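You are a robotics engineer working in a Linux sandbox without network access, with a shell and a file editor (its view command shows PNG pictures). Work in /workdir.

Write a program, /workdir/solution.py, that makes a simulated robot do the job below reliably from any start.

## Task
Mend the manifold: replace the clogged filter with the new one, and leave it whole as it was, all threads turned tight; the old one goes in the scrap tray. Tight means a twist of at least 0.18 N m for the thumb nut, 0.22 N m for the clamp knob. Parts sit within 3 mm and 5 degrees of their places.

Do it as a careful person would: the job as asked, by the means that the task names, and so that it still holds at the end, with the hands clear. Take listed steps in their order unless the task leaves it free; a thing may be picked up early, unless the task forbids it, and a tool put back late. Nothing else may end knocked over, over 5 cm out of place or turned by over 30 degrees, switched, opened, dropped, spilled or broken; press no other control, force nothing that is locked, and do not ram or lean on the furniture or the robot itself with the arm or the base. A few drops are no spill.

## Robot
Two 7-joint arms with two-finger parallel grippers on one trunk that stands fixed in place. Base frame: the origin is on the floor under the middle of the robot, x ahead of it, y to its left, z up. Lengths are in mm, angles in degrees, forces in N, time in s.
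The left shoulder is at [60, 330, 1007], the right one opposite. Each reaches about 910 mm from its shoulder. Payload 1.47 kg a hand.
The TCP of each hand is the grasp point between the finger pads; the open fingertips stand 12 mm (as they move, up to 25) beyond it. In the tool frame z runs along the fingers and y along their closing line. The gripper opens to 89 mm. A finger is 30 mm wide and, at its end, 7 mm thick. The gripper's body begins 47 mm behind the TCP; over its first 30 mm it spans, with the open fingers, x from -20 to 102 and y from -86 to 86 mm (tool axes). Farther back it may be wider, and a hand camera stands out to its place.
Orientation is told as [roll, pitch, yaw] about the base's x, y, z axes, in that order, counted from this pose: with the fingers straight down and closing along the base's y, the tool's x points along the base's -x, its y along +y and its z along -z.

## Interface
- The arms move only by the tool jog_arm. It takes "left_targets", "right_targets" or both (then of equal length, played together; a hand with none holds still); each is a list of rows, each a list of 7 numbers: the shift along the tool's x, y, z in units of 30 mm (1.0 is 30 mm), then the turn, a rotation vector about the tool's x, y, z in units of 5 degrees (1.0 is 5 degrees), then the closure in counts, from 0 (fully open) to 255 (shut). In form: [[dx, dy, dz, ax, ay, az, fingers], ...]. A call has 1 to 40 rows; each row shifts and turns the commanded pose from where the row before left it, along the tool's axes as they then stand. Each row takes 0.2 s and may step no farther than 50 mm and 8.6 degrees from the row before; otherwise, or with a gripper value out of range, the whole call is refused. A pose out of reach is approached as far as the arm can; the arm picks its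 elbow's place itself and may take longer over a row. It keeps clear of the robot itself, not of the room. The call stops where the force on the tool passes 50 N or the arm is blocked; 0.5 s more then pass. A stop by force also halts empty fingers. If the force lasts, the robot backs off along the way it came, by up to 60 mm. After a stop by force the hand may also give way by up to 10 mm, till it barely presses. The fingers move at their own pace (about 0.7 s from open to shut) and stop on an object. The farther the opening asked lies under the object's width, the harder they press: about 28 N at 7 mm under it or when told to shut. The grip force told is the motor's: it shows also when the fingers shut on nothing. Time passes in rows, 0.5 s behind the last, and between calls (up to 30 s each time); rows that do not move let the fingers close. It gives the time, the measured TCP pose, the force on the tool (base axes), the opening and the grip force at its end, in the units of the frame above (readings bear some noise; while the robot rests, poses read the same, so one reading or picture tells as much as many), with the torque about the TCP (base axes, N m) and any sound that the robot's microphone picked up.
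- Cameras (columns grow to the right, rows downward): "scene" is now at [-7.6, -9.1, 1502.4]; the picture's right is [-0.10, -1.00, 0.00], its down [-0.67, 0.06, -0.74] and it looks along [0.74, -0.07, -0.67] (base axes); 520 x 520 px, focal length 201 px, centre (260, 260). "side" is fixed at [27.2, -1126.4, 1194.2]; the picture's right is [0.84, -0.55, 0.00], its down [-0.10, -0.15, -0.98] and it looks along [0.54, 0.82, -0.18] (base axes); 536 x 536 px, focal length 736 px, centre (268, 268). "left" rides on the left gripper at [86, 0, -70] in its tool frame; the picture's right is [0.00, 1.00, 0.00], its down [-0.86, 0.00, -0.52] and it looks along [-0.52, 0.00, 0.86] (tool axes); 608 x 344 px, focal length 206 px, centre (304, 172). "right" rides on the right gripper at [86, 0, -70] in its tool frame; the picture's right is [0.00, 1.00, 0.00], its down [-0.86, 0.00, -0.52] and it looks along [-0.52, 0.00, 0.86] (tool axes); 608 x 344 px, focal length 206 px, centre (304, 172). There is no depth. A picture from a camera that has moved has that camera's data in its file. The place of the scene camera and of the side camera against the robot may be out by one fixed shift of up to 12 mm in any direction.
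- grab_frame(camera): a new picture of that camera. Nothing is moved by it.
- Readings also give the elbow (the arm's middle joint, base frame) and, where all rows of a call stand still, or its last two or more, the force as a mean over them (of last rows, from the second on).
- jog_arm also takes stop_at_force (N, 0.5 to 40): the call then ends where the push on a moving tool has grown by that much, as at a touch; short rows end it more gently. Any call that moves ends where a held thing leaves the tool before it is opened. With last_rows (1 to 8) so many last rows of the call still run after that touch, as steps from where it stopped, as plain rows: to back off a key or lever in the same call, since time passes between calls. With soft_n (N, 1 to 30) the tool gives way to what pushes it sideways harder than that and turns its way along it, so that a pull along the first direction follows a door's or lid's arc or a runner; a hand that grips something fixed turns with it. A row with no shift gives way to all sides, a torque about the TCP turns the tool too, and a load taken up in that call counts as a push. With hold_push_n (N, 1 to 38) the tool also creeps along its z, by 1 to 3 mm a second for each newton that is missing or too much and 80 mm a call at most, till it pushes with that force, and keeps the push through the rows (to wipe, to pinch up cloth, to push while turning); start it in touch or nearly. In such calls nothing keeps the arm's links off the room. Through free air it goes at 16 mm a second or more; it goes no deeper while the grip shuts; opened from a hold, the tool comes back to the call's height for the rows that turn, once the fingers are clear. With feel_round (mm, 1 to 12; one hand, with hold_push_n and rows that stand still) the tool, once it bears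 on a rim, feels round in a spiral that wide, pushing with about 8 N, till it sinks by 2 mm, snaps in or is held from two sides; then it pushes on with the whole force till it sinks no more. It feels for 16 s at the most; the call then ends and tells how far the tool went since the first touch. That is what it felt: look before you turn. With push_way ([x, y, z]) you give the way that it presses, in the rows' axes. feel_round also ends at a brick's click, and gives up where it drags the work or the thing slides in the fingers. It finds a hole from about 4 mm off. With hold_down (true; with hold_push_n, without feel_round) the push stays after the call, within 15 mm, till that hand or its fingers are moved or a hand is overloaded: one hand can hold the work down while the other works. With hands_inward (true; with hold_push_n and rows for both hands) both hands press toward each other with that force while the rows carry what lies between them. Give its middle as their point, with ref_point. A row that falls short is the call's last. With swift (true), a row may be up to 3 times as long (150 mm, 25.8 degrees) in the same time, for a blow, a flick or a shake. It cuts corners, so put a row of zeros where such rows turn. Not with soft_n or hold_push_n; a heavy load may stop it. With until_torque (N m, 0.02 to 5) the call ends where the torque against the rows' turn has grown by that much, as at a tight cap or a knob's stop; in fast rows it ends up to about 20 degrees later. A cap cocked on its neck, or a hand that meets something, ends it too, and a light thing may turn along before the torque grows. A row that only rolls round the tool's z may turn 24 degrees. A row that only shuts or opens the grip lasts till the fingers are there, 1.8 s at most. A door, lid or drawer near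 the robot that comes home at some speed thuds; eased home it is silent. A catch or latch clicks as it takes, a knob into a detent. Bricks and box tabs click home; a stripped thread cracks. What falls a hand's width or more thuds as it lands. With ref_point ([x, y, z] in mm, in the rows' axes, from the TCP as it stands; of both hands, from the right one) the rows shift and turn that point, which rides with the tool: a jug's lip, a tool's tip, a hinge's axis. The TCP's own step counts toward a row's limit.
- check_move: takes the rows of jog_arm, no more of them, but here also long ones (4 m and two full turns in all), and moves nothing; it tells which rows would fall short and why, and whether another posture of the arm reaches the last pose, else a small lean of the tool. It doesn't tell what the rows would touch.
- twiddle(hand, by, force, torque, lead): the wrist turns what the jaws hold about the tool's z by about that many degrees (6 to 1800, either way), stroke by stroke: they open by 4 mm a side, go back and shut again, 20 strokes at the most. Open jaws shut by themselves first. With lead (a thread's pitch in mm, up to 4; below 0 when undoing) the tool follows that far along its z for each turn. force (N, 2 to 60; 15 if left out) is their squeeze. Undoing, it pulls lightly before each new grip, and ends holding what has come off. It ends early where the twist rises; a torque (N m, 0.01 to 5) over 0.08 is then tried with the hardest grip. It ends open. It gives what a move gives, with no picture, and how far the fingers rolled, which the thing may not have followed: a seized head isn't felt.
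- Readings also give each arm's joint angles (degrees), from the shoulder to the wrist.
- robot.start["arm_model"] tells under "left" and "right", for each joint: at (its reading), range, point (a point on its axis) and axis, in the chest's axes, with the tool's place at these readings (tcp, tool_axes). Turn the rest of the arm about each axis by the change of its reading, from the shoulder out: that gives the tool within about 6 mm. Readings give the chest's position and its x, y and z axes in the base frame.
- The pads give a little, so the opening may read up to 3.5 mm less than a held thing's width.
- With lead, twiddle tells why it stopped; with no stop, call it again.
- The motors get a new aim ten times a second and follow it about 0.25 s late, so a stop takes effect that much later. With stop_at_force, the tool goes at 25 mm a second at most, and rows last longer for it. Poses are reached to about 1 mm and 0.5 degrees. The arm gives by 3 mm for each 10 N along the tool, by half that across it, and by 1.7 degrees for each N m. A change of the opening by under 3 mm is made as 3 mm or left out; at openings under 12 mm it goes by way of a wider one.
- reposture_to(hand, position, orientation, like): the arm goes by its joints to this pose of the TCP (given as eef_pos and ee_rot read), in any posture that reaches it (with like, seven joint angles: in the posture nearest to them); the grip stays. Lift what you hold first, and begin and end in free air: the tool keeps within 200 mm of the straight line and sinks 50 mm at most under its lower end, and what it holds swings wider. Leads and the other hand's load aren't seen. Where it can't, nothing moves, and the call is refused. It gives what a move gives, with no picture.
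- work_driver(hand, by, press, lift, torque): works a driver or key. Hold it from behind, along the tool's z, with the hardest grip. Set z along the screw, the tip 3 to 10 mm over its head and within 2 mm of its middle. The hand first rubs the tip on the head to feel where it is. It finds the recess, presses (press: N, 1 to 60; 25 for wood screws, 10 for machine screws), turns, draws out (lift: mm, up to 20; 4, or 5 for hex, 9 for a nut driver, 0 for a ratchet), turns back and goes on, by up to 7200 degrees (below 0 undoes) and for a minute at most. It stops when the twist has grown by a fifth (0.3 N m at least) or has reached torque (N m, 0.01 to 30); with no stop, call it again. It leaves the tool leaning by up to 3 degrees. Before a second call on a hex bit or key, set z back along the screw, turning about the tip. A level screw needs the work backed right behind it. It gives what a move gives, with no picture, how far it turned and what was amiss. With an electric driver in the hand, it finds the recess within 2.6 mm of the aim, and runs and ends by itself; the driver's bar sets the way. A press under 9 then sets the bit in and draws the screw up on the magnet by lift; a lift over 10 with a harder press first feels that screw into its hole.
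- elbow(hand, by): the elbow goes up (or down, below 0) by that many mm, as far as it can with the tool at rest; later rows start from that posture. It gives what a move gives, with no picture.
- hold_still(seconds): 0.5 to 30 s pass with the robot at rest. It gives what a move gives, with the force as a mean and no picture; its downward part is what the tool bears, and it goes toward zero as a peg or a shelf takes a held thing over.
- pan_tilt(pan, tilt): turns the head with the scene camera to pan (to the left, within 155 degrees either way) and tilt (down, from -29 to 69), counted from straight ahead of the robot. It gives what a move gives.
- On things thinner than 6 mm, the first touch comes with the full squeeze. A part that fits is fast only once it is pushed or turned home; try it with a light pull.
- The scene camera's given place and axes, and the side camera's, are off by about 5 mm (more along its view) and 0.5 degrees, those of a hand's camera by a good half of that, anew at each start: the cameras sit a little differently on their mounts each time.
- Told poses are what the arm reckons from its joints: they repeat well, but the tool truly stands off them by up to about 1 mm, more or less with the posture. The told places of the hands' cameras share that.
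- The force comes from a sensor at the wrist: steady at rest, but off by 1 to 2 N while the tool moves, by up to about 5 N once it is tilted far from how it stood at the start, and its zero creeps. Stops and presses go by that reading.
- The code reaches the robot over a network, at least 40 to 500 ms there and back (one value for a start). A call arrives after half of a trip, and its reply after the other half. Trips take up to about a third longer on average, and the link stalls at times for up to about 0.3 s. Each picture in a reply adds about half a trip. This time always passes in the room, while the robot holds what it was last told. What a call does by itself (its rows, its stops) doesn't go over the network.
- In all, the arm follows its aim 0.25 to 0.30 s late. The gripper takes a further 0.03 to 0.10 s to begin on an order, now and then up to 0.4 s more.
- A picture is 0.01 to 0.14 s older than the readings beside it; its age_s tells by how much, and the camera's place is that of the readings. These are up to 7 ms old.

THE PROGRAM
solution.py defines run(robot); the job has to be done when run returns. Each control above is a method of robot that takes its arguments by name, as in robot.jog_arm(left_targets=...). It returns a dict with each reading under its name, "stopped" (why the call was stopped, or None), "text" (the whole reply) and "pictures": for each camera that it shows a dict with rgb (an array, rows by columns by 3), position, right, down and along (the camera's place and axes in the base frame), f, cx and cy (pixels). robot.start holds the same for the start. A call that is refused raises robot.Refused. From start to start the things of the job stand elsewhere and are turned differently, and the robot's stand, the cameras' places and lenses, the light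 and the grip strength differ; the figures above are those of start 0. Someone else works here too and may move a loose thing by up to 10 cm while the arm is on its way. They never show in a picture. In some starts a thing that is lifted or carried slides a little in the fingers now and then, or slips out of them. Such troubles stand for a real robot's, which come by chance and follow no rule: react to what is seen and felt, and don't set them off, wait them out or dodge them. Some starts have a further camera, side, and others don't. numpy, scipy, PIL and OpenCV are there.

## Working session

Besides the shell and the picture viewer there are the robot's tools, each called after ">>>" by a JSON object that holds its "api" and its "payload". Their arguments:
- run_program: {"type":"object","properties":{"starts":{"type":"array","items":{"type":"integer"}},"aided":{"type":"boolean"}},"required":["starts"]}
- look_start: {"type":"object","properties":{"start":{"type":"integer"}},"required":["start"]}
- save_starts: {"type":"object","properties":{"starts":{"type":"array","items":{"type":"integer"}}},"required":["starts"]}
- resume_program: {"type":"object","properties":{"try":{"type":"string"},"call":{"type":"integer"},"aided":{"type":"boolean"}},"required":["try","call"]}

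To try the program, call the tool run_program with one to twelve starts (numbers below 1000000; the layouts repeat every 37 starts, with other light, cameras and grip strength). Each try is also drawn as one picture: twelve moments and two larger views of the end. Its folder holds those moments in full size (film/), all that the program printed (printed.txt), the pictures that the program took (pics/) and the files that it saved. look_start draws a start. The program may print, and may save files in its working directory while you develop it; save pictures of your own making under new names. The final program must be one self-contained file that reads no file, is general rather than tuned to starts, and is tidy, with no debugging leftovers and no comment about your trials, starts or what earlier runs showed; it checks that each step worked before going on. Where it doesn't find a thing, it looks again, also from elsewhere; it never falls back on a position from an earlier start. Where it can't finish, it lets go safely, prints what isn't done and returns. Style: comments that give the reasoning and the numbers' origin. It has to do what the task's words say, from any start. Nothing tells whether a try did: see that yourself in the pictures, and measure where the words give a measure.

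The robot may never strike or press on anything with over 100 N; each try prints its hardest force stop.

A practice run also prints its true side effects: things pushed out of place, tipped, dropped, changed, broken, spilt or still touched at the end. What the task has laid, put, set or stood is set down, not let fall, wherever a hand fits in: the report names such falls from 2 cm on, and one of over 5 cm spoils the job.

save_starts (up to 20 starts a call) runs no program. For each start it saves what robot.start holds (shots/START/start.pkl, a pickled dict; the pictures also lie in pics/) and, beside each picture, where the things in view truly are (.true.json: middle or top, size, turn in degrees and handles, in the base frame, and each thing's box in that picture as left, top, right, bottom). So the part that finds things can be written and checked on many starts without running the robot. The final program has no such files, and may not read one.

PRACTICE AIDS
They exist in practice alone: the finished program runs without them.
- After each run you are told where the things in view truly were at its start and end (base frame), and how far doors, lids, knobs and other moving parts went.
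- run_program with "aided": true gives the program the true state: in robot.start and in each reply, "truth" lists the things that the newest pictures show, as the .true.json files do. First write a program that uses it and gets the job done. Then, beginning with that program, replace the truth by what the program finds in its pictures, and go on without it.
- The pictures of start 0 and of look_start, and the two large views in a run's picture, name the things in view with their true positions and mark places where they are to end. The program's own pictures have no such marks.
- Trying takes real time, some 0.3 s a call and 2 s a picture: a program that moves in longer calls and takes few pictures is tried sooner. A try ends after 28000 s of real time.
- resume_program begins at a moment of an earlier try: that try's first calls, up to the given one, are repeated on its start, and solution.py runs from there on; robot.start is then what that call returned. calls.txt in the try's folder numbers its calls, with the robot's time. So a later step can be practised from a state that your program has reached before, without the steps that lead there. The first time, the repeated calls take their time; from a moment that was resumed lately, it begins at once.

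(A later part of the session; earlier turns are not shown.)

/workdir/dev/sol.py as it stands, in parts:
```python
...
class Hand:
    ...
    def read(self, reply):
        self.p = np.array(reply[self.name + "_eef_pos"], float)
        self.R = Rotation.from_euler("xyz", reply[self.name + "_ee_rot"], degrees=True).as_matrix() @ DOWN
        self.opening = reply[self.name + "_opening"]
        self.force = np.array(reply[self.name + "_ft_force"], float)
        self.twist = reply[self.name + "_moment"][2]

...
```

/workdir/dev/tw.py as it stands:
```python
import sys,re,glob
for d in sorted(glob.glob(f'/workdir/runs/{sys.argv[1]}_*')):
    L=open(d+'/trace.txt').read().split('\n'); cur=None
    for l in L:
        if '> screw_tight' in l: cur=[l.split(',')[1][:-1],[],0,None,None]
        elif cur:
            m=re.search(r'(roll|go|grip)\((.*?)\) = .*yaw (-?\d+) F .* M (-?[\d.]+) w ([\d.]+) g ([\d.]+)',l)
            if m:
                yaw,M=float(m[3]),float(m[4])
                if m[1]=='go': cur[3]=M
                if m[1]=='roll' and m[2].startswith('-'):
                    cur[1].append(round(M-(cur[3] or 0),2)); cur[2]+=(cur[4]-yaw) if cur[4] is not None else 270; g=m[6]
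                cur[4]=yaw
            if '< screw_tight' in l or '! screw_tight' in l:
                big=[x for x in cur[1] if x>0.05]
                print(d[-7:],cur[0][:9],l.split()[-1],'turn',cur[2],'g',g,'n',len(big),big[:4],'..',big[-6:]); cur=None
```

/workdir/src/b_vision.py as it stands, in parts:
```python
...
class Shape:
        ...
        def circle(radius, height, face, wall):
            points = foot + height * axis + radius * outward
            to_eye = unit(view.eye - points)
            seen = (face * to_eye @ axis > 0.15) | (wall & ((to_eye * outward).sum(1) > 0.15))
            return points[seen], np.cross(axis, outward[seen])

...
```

View /workdir/dev/m.png

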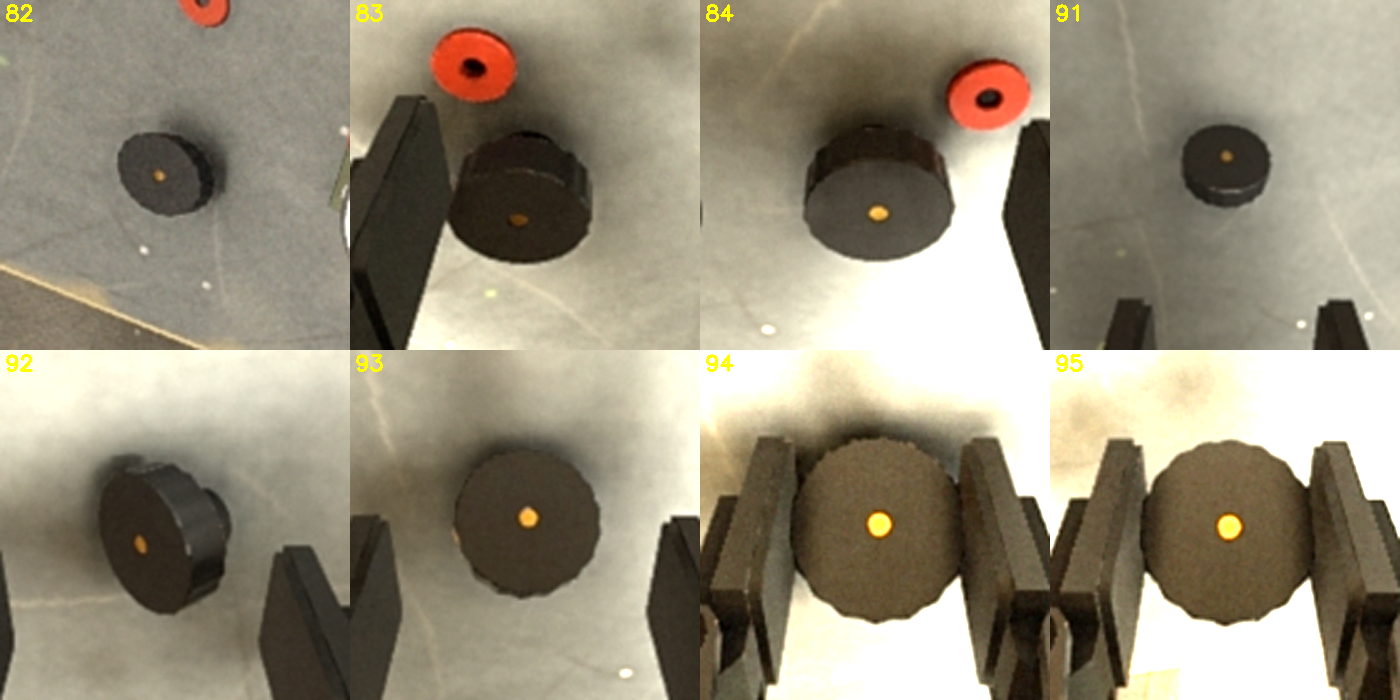

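```bash
cd /workdir; grep -n "fiber washer\|TRUTH clamp" runs/020_start27/trace.txt | cut -c1-190 | sed -n 1,70p
```

```text
8:   12.9 #6      TRUTH fiber washer [640.0, 0.0, 880.0] tilt 0
9:   12.9 #6      TRUTH clamp knob [640.0, 0.0, 894.0] tilt 0
118:  181.9 #95       TRUTH clamp knob [640.0, 0.0, 906.0] tilt 0
123:  183.8 #97        TRUTH clamp knob [640.0, 0.0, 921.0] tilt 0
137:  189.1 #101      TRUTH clamp knob [580.0, 139.0, 793.0] tilt 0
147:  197.7 #106     TRUTH clamp knob [580.0, 139.0, 752.0] tilt 0
150:  197.7 #106 > bring(fiber washer,fn,None)
151:  197.7 #106  > take_off(fiber washer,fn)
157:  211.6 #113   grip(left,fiber washer,([640.62 0.46 878.22],[0.00 0.00 1.00])) = True err [0.18 0.14 0.02] z 903.7 yaw 150 F [0.50 0.00 0.60] M 0.010 w 22.0 g 27.5
160:  211.6 #114      match view15 fiber washer 0.56 at [640.67 0.57 878.46] axis [0.00 0.00 1.00] moved [0.00 0.00 0.23]
163:  214.1 #116       TRUTH fiber washer [640.0, -1.0, 910.0] tilt 0
165:  214.1 #116       match view16 fiber washer 0.67 at [640.67 0.07 908.67] axis [0.00 0.00 1.00] moved [0.00 0.00 0.64]
178:  220.6 #121      TRUTH fiber washer [660.0, 150.0, 782.0] tilt 0
180:  220.6 #121      match view17 fiber washer 0.69 at [660.37 150.47 780.01] axis [0.00 0.00 1.00] moved [-0.00 -0.00 -0.12]
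185:  226.5 #123    > leave(left,fiber washer,([660.57 149.97 740.22],[0.00 0.00 1.00]))
188:  229.1 #126     TRUTH fiber washer [660.0, 149.0, 742.0] tilt 0
398:  455.5 #249       match view34 fiber washer 0.51 at [605.92 51.24 740.22] axis [0.00 0.00 1.00] moved [-8.50 -0.60 0.00]
399:  455.5 #249       match view34 fiber washer 0.47 at [786.36 257.57 740.22] axis [0.00 0.00 1.00] moved [-2.06 3.74 0.00]
400:  455.5 #249       match view34 fiber washer 0.47 at [786.43 257.66 740.22] axis [0.00 0.00 1.00] moved [16.01 -20.17 0.00]
413:  457.9 #251      match view35 fiber washer 0.55 at [785.14 255.59 740.22] axis [0.00 0.00 1.00] moved [-3.28 1.76 0.00]
414:  457.9 #251      match view35 fiber washer 0.55 at [785.17 255.63 740.22] axis [0.00 0.00 1.00] moved [16.75 -22.21 0.00]
424:  467.1 #256     match view36 fiber washer 0.59 at [792.12 261.21 740.22] axis [0.00 0.00 1.00] moved [6.96 5.58 0.00]
443:  488.4 #267       match view38 fiber washer 0.80 at [659.77 150.34 740.22] axis [0.00 0.00 1.00] moved [-2.35 1.14 0.00]
444:  488.4 #267       match view38 fiber washer 0.53 at [795.20 277.90 740.22] axis [0.00 0.00 1.00] moved [11.08 22.69 0.00]
445:  488.4 #267       match view38 fiber washer 0.59 at [848.58 315.75 740.22] axis [0.00 0.00 1.00] moved [-19.55 -21.46 0.00]
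609:  623.3 #343     match view57 fiber washer 0.83 at [660.39 149.01 740.22] axis [0.00 0.00 1.00] moved [1.50 -1.99 0.00]
638:  645.1 #357       match view61 fiber washer 0.46 at [608.04 37.71 740.22] axis [0.00 0.00 1.00] moved [-0.35 -1.30 0.00]
639:  645.1 #357       match view61 fiber washer 0.57 at [785.58 255.48 740.22] axis [0.00 0.00 1.00] moved [-2.81 2.47 0.00]
640:  645.1 #357       match view61 fiber washer 0.55 at [784.98 255.53 740.22] axis [0.00 0.00 1.00] moved [16.59 -21.49 0.00]
654:  651.0 #361       match view62 fiber washer 0.52 at [782.43 262.49 740.22] axis [0.00 0.00 1.00] moved [-3.15 7.01 0.00]
655:  651.0 #361       match view62 fiber washer 0.80 at [660.40 150.27 740.22] axis [0.00 0.00 1.00] moved [4.82 0.79 0.00]
656:  651.0 #361       match view62 fiber washer 0.52 at [782.43 262.49 740.22] axis [0.00 0.00 1.00] moved [-3.15 7.01 0.00]
657:  651.0 #361       match view62 fiber washer 0.54 at [831.05 307.81 740.22] axis [0.00 0.00 1.00] moved [-6.53 12.33 0.00]
658:  651.0 #361       match view62 fiber washer 0.50 at [723.76 374.30 740.22] axis [0.00 0.00 1.00] moved [18.18 18.81 0.00]
677:  673.2 #371     match view64 fiber washer 0.85 at [662.22 149.88 740.22] axis [0.00 0.00 1.00] moved [1.82 -0.39 0.00]
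721:  705.0 #391       match view69 fiber washer 0.50 at [641.49 53.66 740.22] axis [0.00 0.00 1.00] moved [-0.35 -1.75 0.00]
732:  716.0 #395       match view70 fiber washer 0.63 at [642.26 55.58 740.22] axis [0.00 0.00 1.00] moved [-1.58 2.17 0.00]
794:  835.0 #452     match view72 fiber washer 0.53 at [641.73 -49.67 740.22] axis [0.00 0.00 1.00] moved [-0.53 -1.25 0.00]
824:  862.4 #468       match view76 fiber washer 0.73 at [640.26 -35.20 740.22] axis [0.00 0.00 1.00] moved [0.00 1.22 0.00]
848:  891.5 #479 > bring(fiber washer,fn,fn)
849:  891.5 #479  > sight((right,left),fiber washer)
855:  899.1 #482  > locate(fiber washer)
856:  901.4 #484   > examine(fiber washer,[640.26 -35.20 742.22])
863:  908.5 #490      fit (view80,view81) fiber washer from [640.26 -35.20 742.22]: 0.18 middle [639.14 -57.05 756.53] axis [0.00 0.00 1.00]
864:  908.5 #490      match view80 fiber washer 0.00 at [640.62 0.46 874.68] axis [0.00 0.00 1.00] moved [0.00 0.00 -12.04]
865:  908.5 #490      match view81 fiber washer 0.00 at [640.62 0.46 874.75] axis [0.00 0.00 1.00] moved [0.00 0.00 -11.97]
870:  912.9 #493     fit (view82) fiber washer from [660.26 148.80 746.72]: 0.84 middle [660.45 150.87 742.22] axis [0.00 0.00 1.00]
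871:  912.9 #493     fit (view82) fiber washer from [638.26 62.80 746.72]: 0.55 middle [647.34 54.38 751.22] axis [-0.99 -0.17 0.00]
872:  912.9 #493     fit (view82) fiber washer from [640.26 -59.20 746.72]: 0.44 middle [644.31 -49.55 744.72] axis [-0.99 -0.13 0.00]
873:  912.9 #493     match view82 fiber washer 0.00 at [640.62 0.46 875.93] axis [0.00 0.00 1.00] moved [0.00 0.00 -10.79]
874:  912.9 #493   > examine(fiber washer,[660.45 150.87 742.22])
878:  922.5 #497      TRUTH clamp knob [628.0, 165.0, 752.0] tilt 0
882:  925.7 #499      fit (view83,view84) fiber washer from [660.45 150.87 742.22]: 0.94 middle [660.38 150.72 742.22] axis [0.00 0.00 1.00]
883:  925.7 #499      match view83 fiber washer 0.00 at [640.62 0.46 874.68] axis [0.00 0.00 1.00] moved [0.00 0.00 -12.04]
884:  925.7 #499      match view84 fiber washer 0.00 at [640.62 0.46 874.63] axis [0.00 0.00 1.00] moved [0.00 0.00 -12.09]
887:  925.7 #499  > pick(fiber washer,fn)
888:  925.7 #499   > best_grasp(fiber washer,fn,42)
890:  928.2 #500   > measure(left,fiber washer,180,0)
894:  934.8 #504      TRUTH clamp knob [619.0, 170.0, 755.0] tilt 53
896:  934.8 #504      match view85 fiber washer 0.87 at [661.12 150.69 740.22] axis [0.00 0.00 1.00] moved [0.74 -0.03 0.00]
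901:  941.7 #508      match view86 fiber washer 0.92 at [660.12 150.18 740.22] axis [0.00 0.00 1.00] moved [-0.26 -0.55 0.00]
906:  948.7 #512   grip(left,fiber washer,([660.89 150.01 740.22],[0.00 0.00 1.00])) = True err [0.31 0.69 0.22] z 765.9 yaw 163 F [0.40 1.10 -0.70] M -0.020 w 21.3 g 27.5
908:  948.7 #513      TRUTH fiber washer [660.0, 150.0, 742.0] tilt 0
910:  948.7 #513      match view87 fiber washer 0.80 at [661.11 150.73 741.83] axis [-0.00 0.00 1.00] moved [-0.00 0.00 1.61]
913:  951.7 #515       TRUTH fiber washer [661.0, 150.0, 781.0] tilt 0
915:  951.7 #515       match view88 fiber washer 0.79 at [661.71 150.63 781.35] axis [-0.00 0.00 1.00] moved [-0.00 0.00 1.93]
927:  957.5 #519       TRUTH fiber washer [640.0, -1.0, 911.0] tilt 0
929:  957.5 #519       match view89 fiber washer 0.72 at [640.41 -0.09 910.70] axis [0.00 -0.00 1.00] moved [0.00 -0.00 1.58]
936:  967.3 #524     TRUTH fiber washer [640.0, 0.0, 880.0] tilt 0
938:  967.3 #524     match view90 fiber washer 0.67 at [640.62 0.46 878.98] axis [0.00 0.00 1.00] moved [0.00 0.00 0.75]
```

```bash
cd /workdir; cat > dev/mv.py <<'EOF'
import sys,re,glob,numpy as np
for d in sorted(glob.glob(f'/workdir/runs/{sys.argv[1]}_*')):
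    try: L=open(d+'/trace.txt').read().split('\n')
    except: continue
    last={}
    for l in L:
        m=re.search(r'grip\(\w+,([a-z ]+),',l)
        if m: last.pop(m[1],None)
        m=re.search(r'#(\d+) +TRUTH ([a-z ]+) \[(.*)\] tilt (.*)',l)
        if m:
            c=np.array(eval(m[3])); o=last.get(m[2])
            if o is not None and o[0][2]<790 and c[2]<790 and abs(o[0][2]-c[2])<25 and (np.linalg.norm(c-o[0])>2.5 or o[1]!=m[4]): print(d.split('/')[-1],'#'+m[1],m[2],o,c,m[4])
            last[m[2]]=(c,m[4])
EOF
python3 dev/mv.py '0[12]?'; sed -i 's/m=re.search(r.(roll|go|grip)\\((.\*?)\\) = /m=re.search(r'"'"'(roll|go|grip)\\(\\w+,(.*?)\\) = /' dev/tw.py; python3 dev/tw.py 020
```

```text
014_start13 #139 fiber washer (array([613., 182., 742.]), '0') [610. 180. 742.] 0
014_start13 #139 clamp knob (array([751., 234., 752.]), '180') [760. 230. 752.] 180
014_start13 #139 scrap (array([653., 340., 744.]), 'None') [652. 375. 744.] None
014_start13 #139 scrap tray (array([653., 340., 755.]), '0') [652. 375. 755.] 0
014_start13 #252 end disc (array([618., -46., 743.]), '0') [620. -36. 743.] 0
014_start4 #109 clamp knob (array([ 205., -207.,   15.]), '52') [ 204. -207.   15.] 53
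020_start23 #429 filter bowl (array([ 580., -470.,  787.]), '0') [ 641. -421.  787.] 0
020_start24 #463 fiber washer (array([ 670., -200.,  742.]), '0') [ 763. -197.  742.] 0
020_start27 #251 end disc (array([708., 121., 783.]), '1') [740. 160. 783.] 0
020_start27 #497 clamp knob (array([580., 139., 752.]), '0') [628. 165. 752.] 0
020_start27 #504 clamp knob (array([628., 165., 752.]), '0') [619. 170. 755.] 53
start23 thumb nut True turn 2145.0 g 27.0 n 14 [0.09, 0.14, 0.15, 0.11] .. [0.2, 0.23, 0.24, 0.22, 0.21, 0.3]
start23 clamp kno True turn 2185.0 g 26.9 n 13 [0.09, 0.12, 0.13, 0.12] .. [0.23, 0.16, 0.22, 0.27, 0.25, 0.37]
start24 thumb nut True turn 2145.0 g 26.3 n 13 [0.11, 0.13, 0.16, 0.11] .. [0.23, 0.25, 0.19, 0.26, 0.28, 0.31]
start24 clamp kno True turn 2186.0 g 27.0 n 15 [0.07, 0.1, 0.11, 0.11] .. [0.21, 0.27, 0.3, 0.31, 0.29, 0.35]
start25 thumb nut True turn 2144.0 g 26.6 n 11 [0.08, 0.13, 0.12, 0.14] .. [0.11, 0.17, 0.16, 0.16, 0.16, 0.31]
start25 clamp kno True turn 2180.0 g 27.7 n 11 [0.1, 0.1, 0.1, 0.13] .. [0.15, 0.2, 0.12, 0.25, 0.24, 0.34]
start26 thumb nut True turn 2148.0 g 26.8 n 16 [0.12, 0.13, 0.17, 0.13] .. [0.24, 0.25, 0.24, 0.26, 0.27, 0.29]
start26 clamp kno True turn 2187.0 g 27.7 n 16 [0.11, 0.1, 0.1, 0.09] .. [0.27, 0.28, 0.28, 0.28, 0.28, 0.4]
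start27 thumb nut True turn 2131.0 g 27.4 n 10 [0.08, 0.16, 0.2, 0.15] .. [0.22, 0.21, 0.24, 0.28, 0.29, 0.35]
start27 clamp kno fingers turn 270 g 27.0 n 0 [] .. []
start27 clamp kno True turn 2194.0 g 27.0 n 17 [0.09, 0.1, 0.12, 0.14] .. [0.19, 0.33, 0.28, 0.28, 0.32, 0.43]
start28 thumb nut True turn 2146.0 g 26.7 n 14 [0.14, 0.1, 0.14, 0.11] .. [0.22, 0.23, 0.26, 0.25, 0.25, 0.35]
start28 clamp kno True turn 2184.0 g 27.9 n 16 [0.08, 0.08, 0.08, 0.1] .. [0.27, 0.21, 0.3, 0.2, 0.29, 0.38]
start29 thumb nut True turn 2129.0 g 27.3 n 9 [0.09, 0.14, 0.19, 0.19] .. [0.19, 0.19, 0.21, 0.26, 0.24, 0.34]
start29 clamp kno True turn 2185.0 g 27.6 n 17 [0.07, 0.08, 0.11, 0.13] .. [0.18, 0.28, 0.27, 0.28, 0.29, 0.35]
start30 thumb nut True turn 2127.0 g 27.6 n 8 [0.11, 0.11, 0.13, 0.18] .. [0.13, 0.18, 0.18, 0.27, 0.25, 0.31]
start30 clamp kno True turn 2183.0 g 19.5 n 11 [0.08, 0.08, 0.11, 0.11] .. [0.15, 0.11, 0.18, 0.13, 0.25, 0.34]
start31 thumb nut True turn 2401.0 g 24.1 n 80 [0.07, 0.06, 0.06, 0.07] .. [0.14, 0.11, 0.11, 0.11, 0.17, 0.3]
start31 clamp kno True turn 2186.0 g 21.8 n 13 [0.08, 0.08, 0.13, 0.14] .. [0.18, 0.24, 0.32, 0.32, 0.28, 0.38]
start32 thumb nut True turn 2152.0 g 27.3 n 20 [0.09, 0.1, 0.11, 0.19] .. [0.08, 0.17, 0.25, 0.25, 0.23, 0.31]
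start32 clamp kno True turn 2185.0 g 27.5 n 15 [0.08, 0.09, 0.06, 0.1] .. [0.21, 0.3, 0.28, 0.25, 0.3, 0.36]
start33 thumb nut True turn 2267.0 g 26.4 n 37 [0.09, 0.09, 0.06, 0.09] .. [0.12, 0.08, 0.09, 0.18, 0.15, 0.31]
start33 clamp kno True turn 2187.0 g 27.1 n 17 [0.07, 0.1, 0.12, 0.11] .. [0.32, 0.33, 0.31, 0.26, 0.25, 0.43]
start35 thumb nut True turn 2144.0 g 26.4 n 10 [0.11, 0.15, 0.14, 0.1] .. [0.14, 0.19, 0.2, 0.16, 0.29, 0.33]
start35 clamp kno True turn 2186.0 g 27.3 n 15 [0.08, 0.07, 0.1, 0.12] .. [0.23, 0.19, 0.31, 0.32, 0.31, 0.34]
```

```bash
cd /workdir; for s in 31 33; do echo == $s; awk '/> screw_tight\(.*thumb/{f=1} f{print} /< screw_tight/{if(f)exit}' runs/020_start$s/trace.txt | grep "roll\|grip" | sed -E 's/.*(roll|grip)\([a-z]+,([^)=]{0,14}).* = (True|False) err (\[[^]]*\]) z ([0-9.]+) yaw ([-0-9]+) F (\[[^]]*\]) M ([-0-9.]+) w ([0-9.]+) g ([0-9.]+)/\1 \2 \3 z\5 y\6 F\7 M\8 w\9/' | grep -v "roll [0-9]" | awk 'NR<=24 || NR%3==0' | cut -c1-90; done
```

```text
== 31
roll -270.00,-1.75, True z886.0 y-289 F[-0.60 -2.80 0.30] M0.040 w25.9
grip thumb nut,([63 True z886.2 y-19 F[-0.20 -0.50 0.00] M0.010 w25.9
roll -270.00,-1.75, True z885.4 y-289 F[0.80 2.00 0.00] M0.010 w25.9
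grip thumb nut,([63 True z886.6 y-19 F[3.00 1.40 0.10] M0.010 w25.9
roll -270.00,-0.75, True z885.6 y-289 F[0.30 2.10 2.10] M0.030 w25.9
grip thumb nut,([63 True z885.0 y-19 F[-0.80 -0.50 1.60] M0.010 w25.9
roll -270.00,-0.75, True z883.9 y-289 F[-0.90 -0.30 2.80] M0.020 w25.9
grip thumb nut,([63 True z882.8 y-19 F[-0.20 -0.10 -0.30] M0.000 w25.9
roll -270.00,-0.75, True z881.9 y-289 F[0.20 -0.30 0.10] M-0.030 w25.9
grip thumb nut,([63 True z882.2 y-19 F[-0.50 -0.30 -0.20] M0.000 w25.9
roll -270.00,-0.75, True z881.5 y-289 F[-0.10 -0.40 0.30] M-0.010 w25.9
grip thumb nut,([63 True z882.2 y-19 F[0.50 -0.30 -0.20] M-0.020 w25.9
roll -270.00,-0.75, True z881.3 y-289 F[0.70 -0.10 -2.10] M-0.020 w25.9
grip thumb nut,([63 True z882.3 y-19 F[-0.20 -0.10 0.10] M0.000 w25.9
roll -270.00,-0.75, False z881.7 y-258 F[-0.40 0.30 -0.10] M-0.060 w25.9
roll -3 True z881.7 y-261 F[-0.60 -0.70 -0.20] M0.060 w25.9
roll -3 True z881.7 y-264 F[-0.50 -0.60 0.00] M0.040 w25.9
roll -3 True z881.6 y-267 F[-1.40 -0.50 0.60] M0.040 w25.9
roll -3 True z881.6 y-270 F[-0.40 0.00 0.10] M0.050 w25.9
roll -3 True z881.6 y-273 F[-0.80 -0.40 0.30] M0.050 w25.9
roll -3 True z881.6 y-276 F[-0.70 -0.60 -0.10] M0.040 w25.9
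roll -3 True z881.6 y-279 F[-0.40 -0.30 0.10] M0.060 w25.9
roll -3 True z881.6 y-282 F[-0.60 -0.30 0.10] M0.090 w25.9
roll -3 True z881.6 y-285 F[0.10 -0.50 0.20] M0.060 w25.9
roll -3 True z880.7 y-22 F[-0.10 0.10 0.00] M0.070 w25.9
roll -3 True z880.7 y-31 F[0.40 -0.40 0.00] M0.080 w25.9
roll -3 True z880.6 y-40 F[-0.20 -0.30 -0.10] M0.080 w25.9
roll -3 True z880.5 y-49 F[0.80 0.50 -0.10] M0.080 w25.6
roll -3 True z880.5 y-58 F[-0.10 -0.10 -0.20] M0.080 w25.2
roll -3 True z880.5 y-67 F[0.50 0.30 0.00] M0.100 w25.2
roll -3 True z880.4 y-76 F[0.20 0.20 0.00] M0.120 w25.2
roll -3 True z880.4 y-85 F[-0.40 -0.20 0.50] M0.130 w25.6
roll -3 True z880.4 y-94 F[0.30 0.60 0.00] M0.140 w25.6
roll -3 True z880.3 y-103 F[1.00 0.10 -0.20] M0.080 w25.9
roll -3 True z880.3 y-112 F[-0.50 -0.30 0.30] M0.040 w25.6
roll -3 True z880.3 y-121 F[0.60 -0.10 -0.20] M0.160 w25.2
roll -3 True z880.4 y-130 F[0.10 -0.40 -0.10] M0.110 w25.9
roll -3 True z880.3 y-139 F[0.30 -0.20 -0.10] M0.180 w25.9
roll -3 True z880.5 y-148 F[-0.40 0.00 -2.50] M0.020 w25.6
roll -3 True z880.8 y-157 F[-0.20 -0.40 -0.20] M0.190 w25.2
roll -3 True z880.9 y-165 F[0.00 -0.20 -0.60] M0.160 w25.6
roll -3 True z881.1 y-174 F[0.00 -0.80 -0.50] M0.140 w25.9
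roll -3 True z881.4 y-183 F[-0.30 -0.50 -0.40] M0.040 w25.6
roll -3 True z881.4 y-192 F[1.20 -0.10 1.80] M0.210 w25.2
roll -1.50 True z881.5 y-198 F[-0.90 -0.90 0.80] M0.190 w25.6
roll -3 True z881.5 y-207 F[0.90 0.30 -0.10] M0.190 w25.9
roll -3 True z881.5 y-216 F[1.20 2.40 0.00] M0.100 w25.6
roll -3 True z881.5 y-225 F[0.00 -0.10 0.10] M0.140 w25.2
roll -3 True z881.4 y-234 F[-0.30 -0.40 0.10] M0.150 w25.6
roll -3 True z881.2 y-243 F[0.30 0.00 0.20] M0.140 w25.9
roll -3 True z881.2 y-252 F[-0.20 -0.80 0.00] M0.020 w25.6
roll -3 True z881.2 y-261 F[0.30 -0.30 -0.20] M0.300 w25.6
== 33
roll -270.00,-1.75, True z885.9 y-293 F[0.50 0.20 2.70] M0.010 w25.8
grip thumb nut,([64 True z886.8 y-23 F[-0.10 -0.30 0.40] M0.000 w25.8
roll -270.00,-1.75, True z886.4 y-293 F[0.50 0.30 3.00] M-0.030 w25.8
grip thumb nut,([64 True z885.9 y-23 F[-0.70 -1.10 0.80] M0.000 w25.8
roll -270.00,-0.75, True z885.4 y-293 F[-1.40 -3.20 2.10] M0.010 w25.8
grip thumb nut,([64 True z884.9 y-23 F[0.60 -0.30 1.00] M-0.010 w25.8
roll -270.00,-0.75, True z884.3 y-293 F[-0.20 0.10 2.70] M-0.010 w25.8
grip thumb nut,([64 True z884.0 y-23 F[-1.10 -2.10 0.90] M0.010 w25.8
roll -270.00,-0.75, True z883.2 y-293 F[0.10 0.00 3.60] M0.030 w25.8
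grip thumb nut,([64 True z882.0 y-23 F[-0.20 0.10 0.40] M0.000 w25.8
roll -270.00,-0.75, True z881.4 y-293 F[-0.60 0.20 2.90] M-0.010 w25.8
grip thumb nut,([64 True z881.1 y-23 F[-0.40 -1.00 0.70] M0.010 w25.8
roll -270.00,-0.75, True z880.6 y-293 F[0.90 0.40 0.50] M-0.020 w25.8
grip thumb nut,([64 True z882.0 y-23 F[0.30 0.30 0.90] M-0.010 w25.8
roll -270.00,-0.75, False z881.5 y-264 F[-0.50 0.30 0.70] M-0.010 w25.8
roll -3 True z881.5 y-267 F[0.50 0.00 0.80] M0.050 w25.8
roll -3 True z881.5 y-270 F[1.00 0.50 0.80] M0.040 w25.8
roll -3 True z881.5 y-273 F[0.00 0.20 0.60] M0.050 w25.8
roll -19.80,-0.06,8 False z881.4 y-291 F[0.40 0.10 0.40] M-0.080 w25.8
roll -2.50 True z881.4 y-293 F[0.50 0.00 0.50] M0.090 w25.8
grip thumb nut,([64 True z881.3 y-23 F[-0.40 -0.80 0.90] M0.010 w25.8
roll -3 True z881.2 y-26 F[0.20 -0.30 0.90] M0.090 w25.8
roll -3 True z881.2 y-29 F[0.10 -0.20 0.70] M0.060 w25.8
roll -3 True z881.2 y-32 F[1.00 0.70 0.80] M0.090 w25.8
roll -3 True z881.2 y-41 F[-0.50 0.30 0.90] M0.070 w25.8
roll -3 True z881.2 y-50 F[-0.10 0.50 0.60] M0.090 w25.8
roll -3 True z881.2 y-59 F[0.10 -0.20 0.50] M0.060 w25.5
roll -3 True z881.0 y-68 F[0.00 0.40 0.60] M0.110 w25.2
roll -3 True z881.0 y-77 F[0.80 0.10 0.50] M0.120 w25.2
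roll -3 True z881.0 y-86 F[0.10 0.40 0.90] M0.170 w25.2
roll -3 True z881.0 y-95 F[0.70 0.90 0.50] M0.180 w25.5
roll -3 True z881.0 y-104 F[1.20 0.50 0.80] M0.150 w25.8
roll -3 True z880.9 y-112 F[0.30 0.20 0.80] M0.100 w25.8
roll -3 True z880.9 y-121 F[-0.50 0.10 0.70] M0.090 w25.2
roll -3 True z880.8 y-130 F[0.70 -0.10 0.70] M0.310 w25.5
```

```bash
cd /workdir; for s in 30 31; do grep -n -A2 "> unscrew(right,thumb\|> unscrew(right,clamp" runs/020_start$s/trace.txt | grep grip | cut -c1-150; grep -B1 "< screw_tight" runs/020_start$s/trace.txt | cut -c1-150; done; sed -n 45,52p runs/020_start30/calls.txt | cut -c1-150; cat solution.py | tail -3; ls runs/019_start22; cat runs/019_start22/printed.txt | head -30
```

```text
70-   83.5 #47     grip(right,clamp knob,([640.24 -100.13 882.60],[0.00 0.00 1.00])) = True err [0.06 0.03 -0.07] z 916.6 yaw -293 F [-0.20 0.10 -0.10
244-  279.5 #153    grip(right,thumb nut,([640.24 -100.13 854.60],[0.00 0.00 1.00])) = True err [-0.24 0.03 0.15] z 881.6 yaw -293 F [-0.10 -0.20 -0.1
  783.7 #413     roll(right,-1.50) = True err [0.00 0.30 -0.10] z 881.4 yaw -261 F [0.20 0.00 0.00] M 0.320 w 25.2 g 27.6
  783.7 #413    < screw_tight = True 
--
 1043.6 #550     roll(right,-1.50) = True err [0.26 0.23 -0.17] z 916.5 yaw -46 F [-1.40 -0.40 1.10] M 0.350 w 37.2 g 19.5
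 1043.6 #550    < screw_tight = True 
70-   83.5 #47     grip(right,clamp knob,([639.76 -49.81 881.91],[0.00 0.00 1.00])) = True err [-0.06 0.11 0.63] z 916.6 yaw -289 F [-0.10 -0.30 0.30]
244-  276.4 #153    grip(right,thumb nut,([639.76 -49.81 853.91],[0.00 0.00 1.00])) = True err [-0.06 0.21 -0.16] z 880.6 yaw -289 F [0.60 -0.20 0.60]
  824.6 #471     roll(right,-3) = True err [-0.06 0.41 0.44] z 881.2 yaw -261 F [0.30 -0.30 -0.20] M 0.300 w 25.6 g 24.1
  824.6 #471    < screw_tight = True 
--
 1094.5 #613     roll(right,-1.50) = True err [0.44 -0.29 0.03] z 916.0 yaw -45 F [2.40 0.30 0.10] M 0.360 w 37.4 g 21.8
 1094.5 #613    < screw_tight = True 
45 80.8 s jog_arm
46 81.9 s jog_arm
47 83.5 s jog_arm
48 87.6 s jog_arm
49 89.6 s jog_arm
50 92.9 s jog_arm
51 94.0 s jog_arm
52 95.7 s jog_arm
    finally:
        open("trace.txt", "w").write("\n".join(_LOG) + "\n"); _pk.dump(_VIEWS, open("views.pkl", "wb"))
        print(f"t {_T['t']} calls {_T['n']} views {len(_VIEWS)} cpu {_time.process_time() - t0:.0f}")
calls.txt
film
film.png
pics
printed.txt
solution.py
[{'name': 'thumb nut', 'centre': [640.0, -150.0, 859.0], 'size': [26.0, 26.0, 11.0], 'yaw': -43.0, 'tilt': 0, 'foot_top_z': [854.0, 865.0]}]
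-33 0.1 25.2 [-50, -77, -48] | -40 0.05 25.2 [-50, -77, -55] | -45 0.09 25.2 [-50, -78, -60] | -51 0.1 25.2 [-51, -78, -66] | -57 0.11 25.2 [-51, -79, -72] | -63 0.08 25.2 [-51, -80, -78] | -69 0.11 25.2 [-52, -80, -83] | -75 0.13 25.2 [-52, -81, -89] | -81 0.14 25.2 [-52, -82, -94] | -87 0.17 25.6 [-53, -83, -99] | -93 0.18 25.6 [-53, -84, -103] | -99 0.18 26.0 [-54, -85, -104] | -105 0.17 26.0 [-54, -85, -104] | -111 0.07 25.6 [-54, -85, -104] | -117 0.06 25.2 [-54, -86, -105] | -123 0.13 25.2 [-54, -86, -105] | -129 0.17 25.6 [-54, -87, -106] | -135 0.17 26.0 [-55, -87, -107] | -142 0.05 26.0 [-55, -88, -107] | -148 0.0 25.6 [-55, -88, -107] | 
, tilt: [-11.0, 46.8]
fingers rolled: 1.0
strokes: 2
stopped: the twist at the wrist rose to the torque asked for {'lter': -55, 'disc': -88, ' nut': -107}
, tilt: [-11.0, 46.8]
fingers rolled: 1.0
strokes: 2
stopped: the twist at the wrist rose to the torque asked for {'lter': -55, 'disc': -88, ' nut': -108}
, tilt: [-11.0, 46.8]
fingers rolled: 90.0
strokes: 3 {'lter': -57, 'disc': -92, ' nut': -112}
```

```bash
cd /workdir; cat > solution.py <<'EOF'
def run(robot):
    w = robot.start["right_opening"]; name = "thumb nut" if w < 30 else "clamp knob"
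    shut = (89.8 - (w - 9)) / 0.3545; wide = (89.8 - (w + 12)) / 0.3545
    def jog(rows, **k): return robot.jog_arm(right_targets=rows, **k)
    def yaw():
        return [t["yaw"] for t in robot.grab_frame(camera="right")["truth"] if t["name"] == name]
    r = jog([[0]*6+[wide]]); z = r["right_moment"][2]; jog([[0]*6+[shut]])
    out = [f"{yaw()}"]
    for i in range(30):
        r = jog([[0,0,0,0,0,-0.4,shut],[0]*6+[shut]])
        out.append(f"{r['right_moment'][2]-z:.2f}/{r['right_opening']}" + (f" {yaw()}" if i % 3 == 2 else ""))
    print(name, " ".join(out))
EOF
```

```text
(no output)
```

>>> {"api": "resume_program", "payload": {"try": "020_start31", "call": 153, "aided": true}}

```text
start 31: the program ran to its end; ended at 316 s after 43 calls; force stops 0; side effects: mf nut is still touched; picture: runs/021_start31/film.png
truly, at the start (base frame, mm): bowl seal middle [640.0, -50.0, 782.0], turned -90.0 degrees; new filter middle [683.0, -320.0, 770.0], turned -21.0 degrees; filter bowl middle [640.0, -50.0, 831.0], turned -90.0 degrees; fiber washer middle [640.0, -50.0, 880.0], turned -90.0 degrees; clamp knob middle [640.0, -50.0, 894.0], turned -90.0 degrees; scrap top [615.0, 263.0, 744.0], turned -60.0 degrees
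truly, at the end (base frame, mm): bowl seal middle [640.0, -50.0, 782.0], turned -90.0 degrees; new filter middle [683.0, -320.0, 770.0], turned -21.0 degrees; end disc middle [640.0, -50.0, 851.0], turned -80.0 degrees; filter bowl middle [581.0, 91.0, 787.0], turned -91.0 degrees; fiber washer middle [670.0, -200.0, 742.0], turned -88.0 degrees; thumb nut middle [640.0, -50.0, 859.0], turned -34.0 degrees; clamp knob middle [581.0, -190.0, 752.0], turned 169.0 degrees; clogged filter middle [640.0, -50.0, 818.0], turned -87.0 degrees; scrap top [615.0, 263.0, 744.0], turned -60.0 degrees; scrap tray middle [615.0, 263.0, 755.0], turned -60.0 degrees; leaflet middle [991.0, 28.0, 873.0], turned -82.0 degrees
thumb nut [-90.0] -0.04/25.2 -0.04/25.2 -0.06/25.2 [-88.0] -0.06/25.2 -0.07/25.2 -0.06/25.2 [-82.0] -0.05/25.2 -0.06/25.2 -0.06/25.2 [-76.0] -0.05/25.2 -0.06/25.2 -0.06/25.2 [-70.0] -0.05/25.2 -0.05/25.2 -0.06/25.2 [-64.0] -0.06/25.2 -0.05/25.2 -0.04/25.2 [-58.0] -0.05/25.2 -0.04/25.2 -0.04/25.2 [-52.0] -0.04/25.2 -0.04/25.2 -0.04/25.2 [-46.0] -0.04/25.2 -0.03/25.2 -0.05/25.2 [-40.0] -0.04/25.2 -0.04/25.2 -0.03/25.2 [-34.0]
```

>>> {"api": "resume_program", "payload": {"try": "020_start31", "call": 471, "aided": true}}

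```text
start 31: the program ran to its end; ended at 865 s after 43 calls; force stops 0; side effects: mf nut is still touched; picture: runs/022_start31/film.png
truly, at the start (base frame, mm): bowl seal middle [640.0, -50.0, 782.0], turned -90.0 degrees; new filter middle [683.0, -320.0, 770.0], turned -21.0 degrees; filter bowl middle [640.0, -50.0, 831.0], turned -90.0 degrees; fiber washer middle [640.0, -50.0, 880.0], turned -90.0 degrees; clamp knob middle [640.0, -50.0, 894.0], turned -90.0 degrees; scrap top [615.0, 263.0, 744.0], turned -60.0 degrees
truly, at the end (base frame, mm): bowl seal middle [640.0, -50.0, 782.0], turned -90.0 degrees; new filter middle [640.0, -50.0, 818.0], turned -6.0 degrees; end disc middle [640.0, -50.0, 851.0], turned -98.0 degrees; filter bowl middle [581.0, 91.0, 787.0], turned -91.0 degrees; fiber washer middle [670.0, -200.0, 742.0], turned -88.0 degrees; thumb nut middle [640.0, -50.0, 859.0], turned -104.0 degrees; clamp knob middle [581.0, -190.0, 752.0], turned 169.0 degrees; clogged filter middle [611.0, 270.0, 774.0], turned -83.0 degrees; scrap top [615.0, 263.0, 744.0], turned -60.0 degrees; scrap tray middle [615.0, 263.0, 755.0], turned -60.0 degrees; leaflet middle [991.0, 28.0, 873.0], turned -82.0 degrees
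thumb nut [-121.0] -0.09/25.2 -0.13/25.2 -0.11/25.2 [-120.0] -0.20/25.2 -0.19/25.2 -0.19/25.6 [-118.0] -0.19/25.6 -0.16/25.6 -0.18/25.6 [-116.0] -0.15/25.9 -0.14/25.9 -0.15/25.9 [-114.0] -0.14/25.9 -0.12/25.9 -0.12/25.9 [-112.0] -0.13/25.9 -0.08/25.9 -0.11/25.6 [-111.0] -0.05/25.6 -0.05/25.6 -0.08/25.2 [-111.0] -0.10/25.2 -0.11/25.2 -0.16/25.2 [-109.0] -0.16/25.2 -0.17/25.6 -0.11/25.6 [-107.0] -0.14/25.6 -0.14/25.6 -0.09/25.6 [-104.0]
```

>>> {"api": "resume_program", "payload": {"try": "020_start30", "call": 413, "aided": true}}

```text
start 30: the program ran to its end; ended at 823 s after 43 calls; force stops 0; side effects: mf nut is still touched; picture: runs/023_start30/film.png
truly, at the start (base frame, mm): bowl seal middle [640.0, -100.0, 782.0], turned -90.0 degrees; new filter middle [661.0, -277.0, 770.0], turned -11.0 degrees; filter bowl middle [640.0, -100.0, 831.0], turned -90.0 degrees; fiber washer middle [640.0, -100.0, 880.0], turned -90.0 degrees; clamp knob middle [640.0, -100.0, 894.0], turned -90.0 degrees; scrap top [722.0, 234.0, 744.0], turned -99.0 degrees
truly, at the end (base frame, mm): bowl seal middle [640.0, -100.0, 782.0], turned -90.0 degrees; new filter middle [639.0, -100.0, 818.0], turned 7.0 degrees; end disc middle [640.0, -100.0, 851.0], turned -75.0 degrees; filter bowl middle [581.0, -400.0, 787.0], turned -89.0 degrees; fiber washer middle [750.0, -209.0, 742.0], turned -69.0 degrees; thumb nut middle [640.0, -100.0, 860.0], turned 23.0 degrees; clamp knob middle [580.0, 39.0, 752.0], turned 179.0 degrees; clogged filter middle [721.0, 238.0, 774.0], turned -96.0 degrees; scrap top [722.0, 234.0, 744.0], turned -99.0 degrees; scrap tray middle [722.0, 234.0, 755.0], turned -99.0 degrees; leaflet middle [1003.0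, -196.0, 873.0], turned -100.0 degrees
thumb nut [-33.0] -0.11/25.2 -0.18/25.2 -0.23/25.2 [-32.0] -0.19/25.2 -0.12/25.2 -0.14/25.2 [-26.0] -0.17/25.2 -0.11/25.2 -0.12/25.2 [-20.0] -0.10/25.2 -0.07/25.2 -0.06/25.2 [-14.0] -0.07/25.2 -0.04/25.2 -0.05/25.2 [-8.0] -0.03/25.2 -0.03/25.2 -0.02/25.2 [-2.0] -0.02/25.2 -0.02/25.2 -0.02/25.2 [4.0] -0.02/25.2 -0.01/25.2 -0.02/25.2 [10.0] -0.01/25.2 0.00/25.2 -0.01/25.2 [17.0] -0.02/25.2 -0.02/25.2 -0.01/25.2 [23.0]
```

```bash
cd /workdir; cat > solution.py <<'EOF'
def run(robot):
    w = robot.start["right_opening"]; name = "thumb nut" if w < 30 else "clamp knob"
    shut = (89.8 - (w - 9)) / 0.3545; wide = (89.8 - (w + 12)) / 0.3545
    def jog(rows, **k): return robot.jog_arm(right_targets=rows, **k)
    def yaw():
        T = {t["name"]: t for t in robot.grab_frame(camera="right")["truth"]}
        n, d = T[name], T.get("end disc", T.get("fiber washer", {}))
        return f"[{n['yaw']:.0f} z{n['centre'][2]:.0f} {n['foot_top_z'][0]:.0f} d{d.get('yaw')}]"
    r = jog([[0]*6+[wide]]); z = r["right_moment"][2]; jog([[0]*6+[shut]])
    out = [f"{yaw()}"]
    for i in range(20):
        r = jog([[0,0,-12/360/30,0,0,-2.4,shut],[0]*6+[shut]])
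        out.append(f"{r['right_moment'][2]-z:.2f} {yaw()}")
    print(name, " ".join(out))
EOF
```

```text
(no output)
```

>>> {"api": "resume_program", "payload": {"try": "020_start31", "call": 153, "aided": true}}

```text
start 31: the program ran to its end; ended at 308 s after 43 calls; force stops 0; side effects: mf nut is still touched; picture: runs/024_start31/film.png
truly, at the start (base frame, mm): bowl seal middle [640.0, -50.0, 782.0], turned -90.0 degrees; new filter middle [683.0, -320.0, 770.0], turned -21.0 degrees; filter bowl middle [640.0, -50.0, 831.0], turned -90.0 degrees; fiber washer middle [640.0, -50.0, 880.0], turned -90.0 degrees; clamp knob middle [640.0, -50.0, 894.0], turned -90.0 degrees; scrap top [615.0, 263.0, 744.0], turned -60.0 degrees
truly, at the end (base frame, mm): bowl seal middle [640.0, -50.0, 782.0], turned -90.0 degrees; new filter middle [683.0, -320.0, 770.0], turned -21.0 degrees; end disc middle [640.0, -50.0, 851.0], turned -88.0 degrees; filter bowl middle [581.0, 91.0, 787.0], turned -91.0 degrees; fiber washer middle [670.0, -200.0, 742.0], turned -88.0 degrees; thumb nut middle [640.0, -50.0, 860.0], turned 147.0 degrees; clamp knob middle [581.0, -190.0, 752.0], turned 169.0 degrees; clogged filter middle [640.0, -50.0, 818.0], turned -89.0 degrees; scrap top [615.0, 263.0, 744.0], turned -60.0 degrees; scrap tray middle [615.0, 263.0, 755.0], turned -60.0 degrees; leaflet middle [991.0, 28.0, 873.0], turned -82.0 degrees
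thumb nut [-90 z859 854 d-90.0] -0.05 [-81 z859 854 d-90.0] -0.03 [-69 z859 854 d-89.0] -0.03 [-57 z859 854 d-89.0] -0.04 [-45 z859 854 d-88.0] -0.04 [-33 z859 854 d-88.0] -0.01 [-21 z859 854 d-88.0] 0.00 [-9 z859 854 d-88.0] 0.01 [3 z860 854 d-88.0] 0.02 [15 z860 854 d-88.0] 0.00 [27 z860 854 d-88.0] 0.02 [39 z860 854 d-88.0] 0.01 [51 z860 854 d-88.0] 0.02 [63 z860 854 d-88.0] 0.02 [75 z860 854 d-88.0] -0.03 [87 z860 854 d-88.0] 0.03 [99 z860 854 d-88.0] 0.02 [111 z860 854 d-88.0] 0.00 [123 z860 854 d-88.0] -0.02 [135 z860 854 d-88.0] 0.01 [147 z860 854 d-88.0]
```

>>> {"api": "resume_program", "payload": {"try": "020_start31", "call": 471, "aided": true}}

```text
start 31: the program ran to its end; ended at 856 s after 43 calls; force stops 0; side effects: mf nut is still touched; picture: runs/025_start31/film.png
truly, at the start (base frame, mm): bowl seal middle [640.0, -50.0, 782.0], turned -90.0 degrees; new filter middle [683.0, -320.0, 770.0], turned -21.0 degrees; filter bowl middle [640.0, -50.0, 831.0], turned -90.0 degrees; fiber washer middle [640.0, -50.0, 880.0], turned -90.0 degrees; clamp knob middle [640.0, -50.0, 894.0], turned -90.0 degrees; scrap top [615.0, 263.0, 744.0], turned -60.0 degrees
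truly, at the end (base frame, mm): bowl seal middle [640.0, -50.0, 782.0], turned -90.0 degrees; new filter middle [640.0, -50.0, 818.0], turned -8.0 degrees; end disc middle [640.0, -50.0, 851.0], turned -103.0 degrees; filter bowl middle [581.0, 91.0, 787.0], turned -91.0 degrees; fiber washer middle [670.0, -200.0, 742.0], turned -88.0 degrees; thumb nut middle [640.0, -50.0, 859.0], turned -109.0 degrees; clamp knob middle [581.0, -190.0, 752.0], turned 169.0 degrees; clogged filter middle [611.0, 270.0, 774.0], turned -83.0 degrees; scrap top [615.0, 263.0, 744.0], turned -60.0 degrees; scrap tray middle [615.0, 263.0, 755.0], turned -60.0 degrees; leaflet middle [991.0, 28.0, 873.0], turned -82.0 degrees
thumb nut [-121 z859 854 d-113.0] -0.19 [-121 z859 854 d-113.0] -0.13 [-120 z859 854 d-112.0] -0.14 [-120 z859 854 d-112.0] -0.10 [-119 z859 854 d-111.0] -0.08 [-119 z859 854 d-111.0] -0.21 [-118 z859 854 d-110.0] -0.09 [-117 z859 854 d-110.0] -0.01 [-117 z859 854 d-109.0] -0.21 [-116 z859 854 d-109.0] -0.12 [-116 z859 854 d-108.0] -0.18 [-115 z859 854 d-108.0] -0.19 [-114 z859 854 d-107.0] -0.02 [-114 z859 854 d-107.0] -0.21 [-113 z859 854 d-106.0] -0.12 [-112 z859 854 d-106.0] -0.06 [-112 z859 854 d-105.0] -0.21 [-111 z859 854 d-105.0] -0.10 [-111 z859 854 d-104.0] -0.10 [-110 z859 854 d-104.0] -0.09 [-109 z859 854 d-103.0]
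```

>>> {"api": "resume_program", "payload": {"try": "020_start30", "call": 413, "aided": true}}

```text
start 30: the program ran to its end; ended at 813 s after 43 calls; force stops 0; side effects: mf nut is still touched; picture: runs/026_start30/film.png
truly, at the start (base frame, mm): bowl seal middle [640.0, -100.0, 782.0], turned -90.0 degrees; new filter middle [661.0, -277.0, 770.0], turned -11.0 degrees; filter bowl middle [640.0, -100.0, 831.0], turned -90.0 degrees; fiber washer middle [640.0, -100.0, 880.0], turned -90.0 degrees; clamp knob middle [640.0, -100.0, 894.0], turned -90.0 degrees; scrap top [722.0, 234.0, 744.0], turned -99.0 degrees
truly, at the end (base frame, mm): bowl seal middle [640.0, -100.0, 782.0], turned -90.0 degrees; new filter middle [639.0, -100.0, 818.0], turned 7.0 degrees; end disc middle [640.0, -100.0, 851.0], turned -75.0 degrees; filter bowl middle [581.0, -400.0, 787.0], turned -89.0 degrees; fiber washer middle [750.0, -209.0, 742.0], turned -69.0 degrees; thumb nut middle [640.0, -100.0, 860.0], turned -156.0 degrees; clamp knob middle [580.0, 39.0, 752.0], turned 179.0 degrees; clogged filter middle [721.0, 238.0, 774.0], turned -96.0 degrees; scrap top [722.0, 234.0, 744.0], turned -99.0 degrees; scrap tray middle [722.0, 234.0, 755.0], turned -99.0 degrees; leaflet middle [1003.0, -196.0, 873.0], turned -100.0 degrees
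thumb nut [-33 z859 854 d-75.0] -0.11 [-25 z859 854 d-75.0] -0.03 [-13 z859 854 d-75.0] 0.01 [-1 z859 854 d-75.0] 0.03 [12 z859 854 d-75.0] 0.03 [23 z860 854 d-75.0] 0.01 [36 z860 854 d-75.0] 0.03 [47 z860 854 d-75.0] 0.03 [59 z860 854 d-75.0] 0.01 [72 z860 854 d-75.0] 0.02 [84 z860 854 d-75.0] 0.00 [95 z860 854 d-75.0] -0.01 [107 z860 854 d-75.0] -0.01 [120 z860 854 d-75.0] 0.01 [131 z860 854 d-75.0] -0.01 [144 z860 854 d-75.0] -0.01 [155 z860 854 d-75.0] -0.02 [168 z860 854 d-75.0] -0.02 [179 z860 854 d-75.0] -0.02 [-168 z860 854 d-75.0] 0.00 [-156 z860 855 d-75.0]
```

```bash
cd /workdir; cat > dev/tw2.py <<'EOF'
import sys,re,glob,numpy as np,cv2
im=np.full((800,1400,3),255,np.uint8)
rng=np.random.default_rng(1)
for d in sorted(glob.glob(f'/workdir/runs/020_*')+glob.glob('/workdir/runs/016_*')):
    L=open(d+'/trace.txt').read().split('\n'); cur=None; col=tuple(int(c) for c in rng.integers(0,220,3))
    for l in L:
        if '> screw_tight' in l: cur=[l.split(',')[1][:-1],[],0,None,None]
        elif cur:
            m=re.search(r'(roll|go|grip)\(\w+,(.*?)\) = (\w+).*yaw (-?\d+) F .* M (-?[\d.]+) w ([\d.]+) g ([\d.]+)',l)
            if m:
                yaw,M=float(m[4]),float(m[5])
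                if m[1]=='go': cur[3]=M
                if m[1]=='roll' and m[2].startswith('-'):
                    cur[2]+=(cur[4]-yaw) if cur[4] is not None else 270
                    cur[1].append((cur[2],M-(cur[3] or 0),m[3]))
                cur[4]=yaw
            if '< screw_tight' in l or '! screw_tight' in l:
                y0=380 if 'nut' in cur[0] else 780
                P=[(int((t-2080)*6),int(y0-M*800),s) for t,M,s in cur[1] if t>2080]
                for a,b in zip(P,P[1:]): cv2.line(im,a[:2],b[:2],col,1)
                for a in P:
                    if a[2]=='False': cv2.circle(im,a[:2],5,col,-1)
                cur=None
for t in range(2080,2320,20): cv2.line(im,((t-2080)*6,0),((t-2080)*6,800),(220,220,220)); cv2.putText(im,str(t),((t-2080)*6,398),0,.45,(0,0,0))
for y0 in (380,780):
    for M in (0,.1,.2,.3,.4): cv2.line(im,(0,int(y0-M*800)),(1400,int(y0-M*800)),(200,200,200)); cv2.putText(im,str(M),(0,int(y0-M*800)),0,.45,(0,0,0))
cv2.imwrite('/workdir/dev/m.png',im)
EOF
python3 dev/tw2.py
```

```text
(no output)
```

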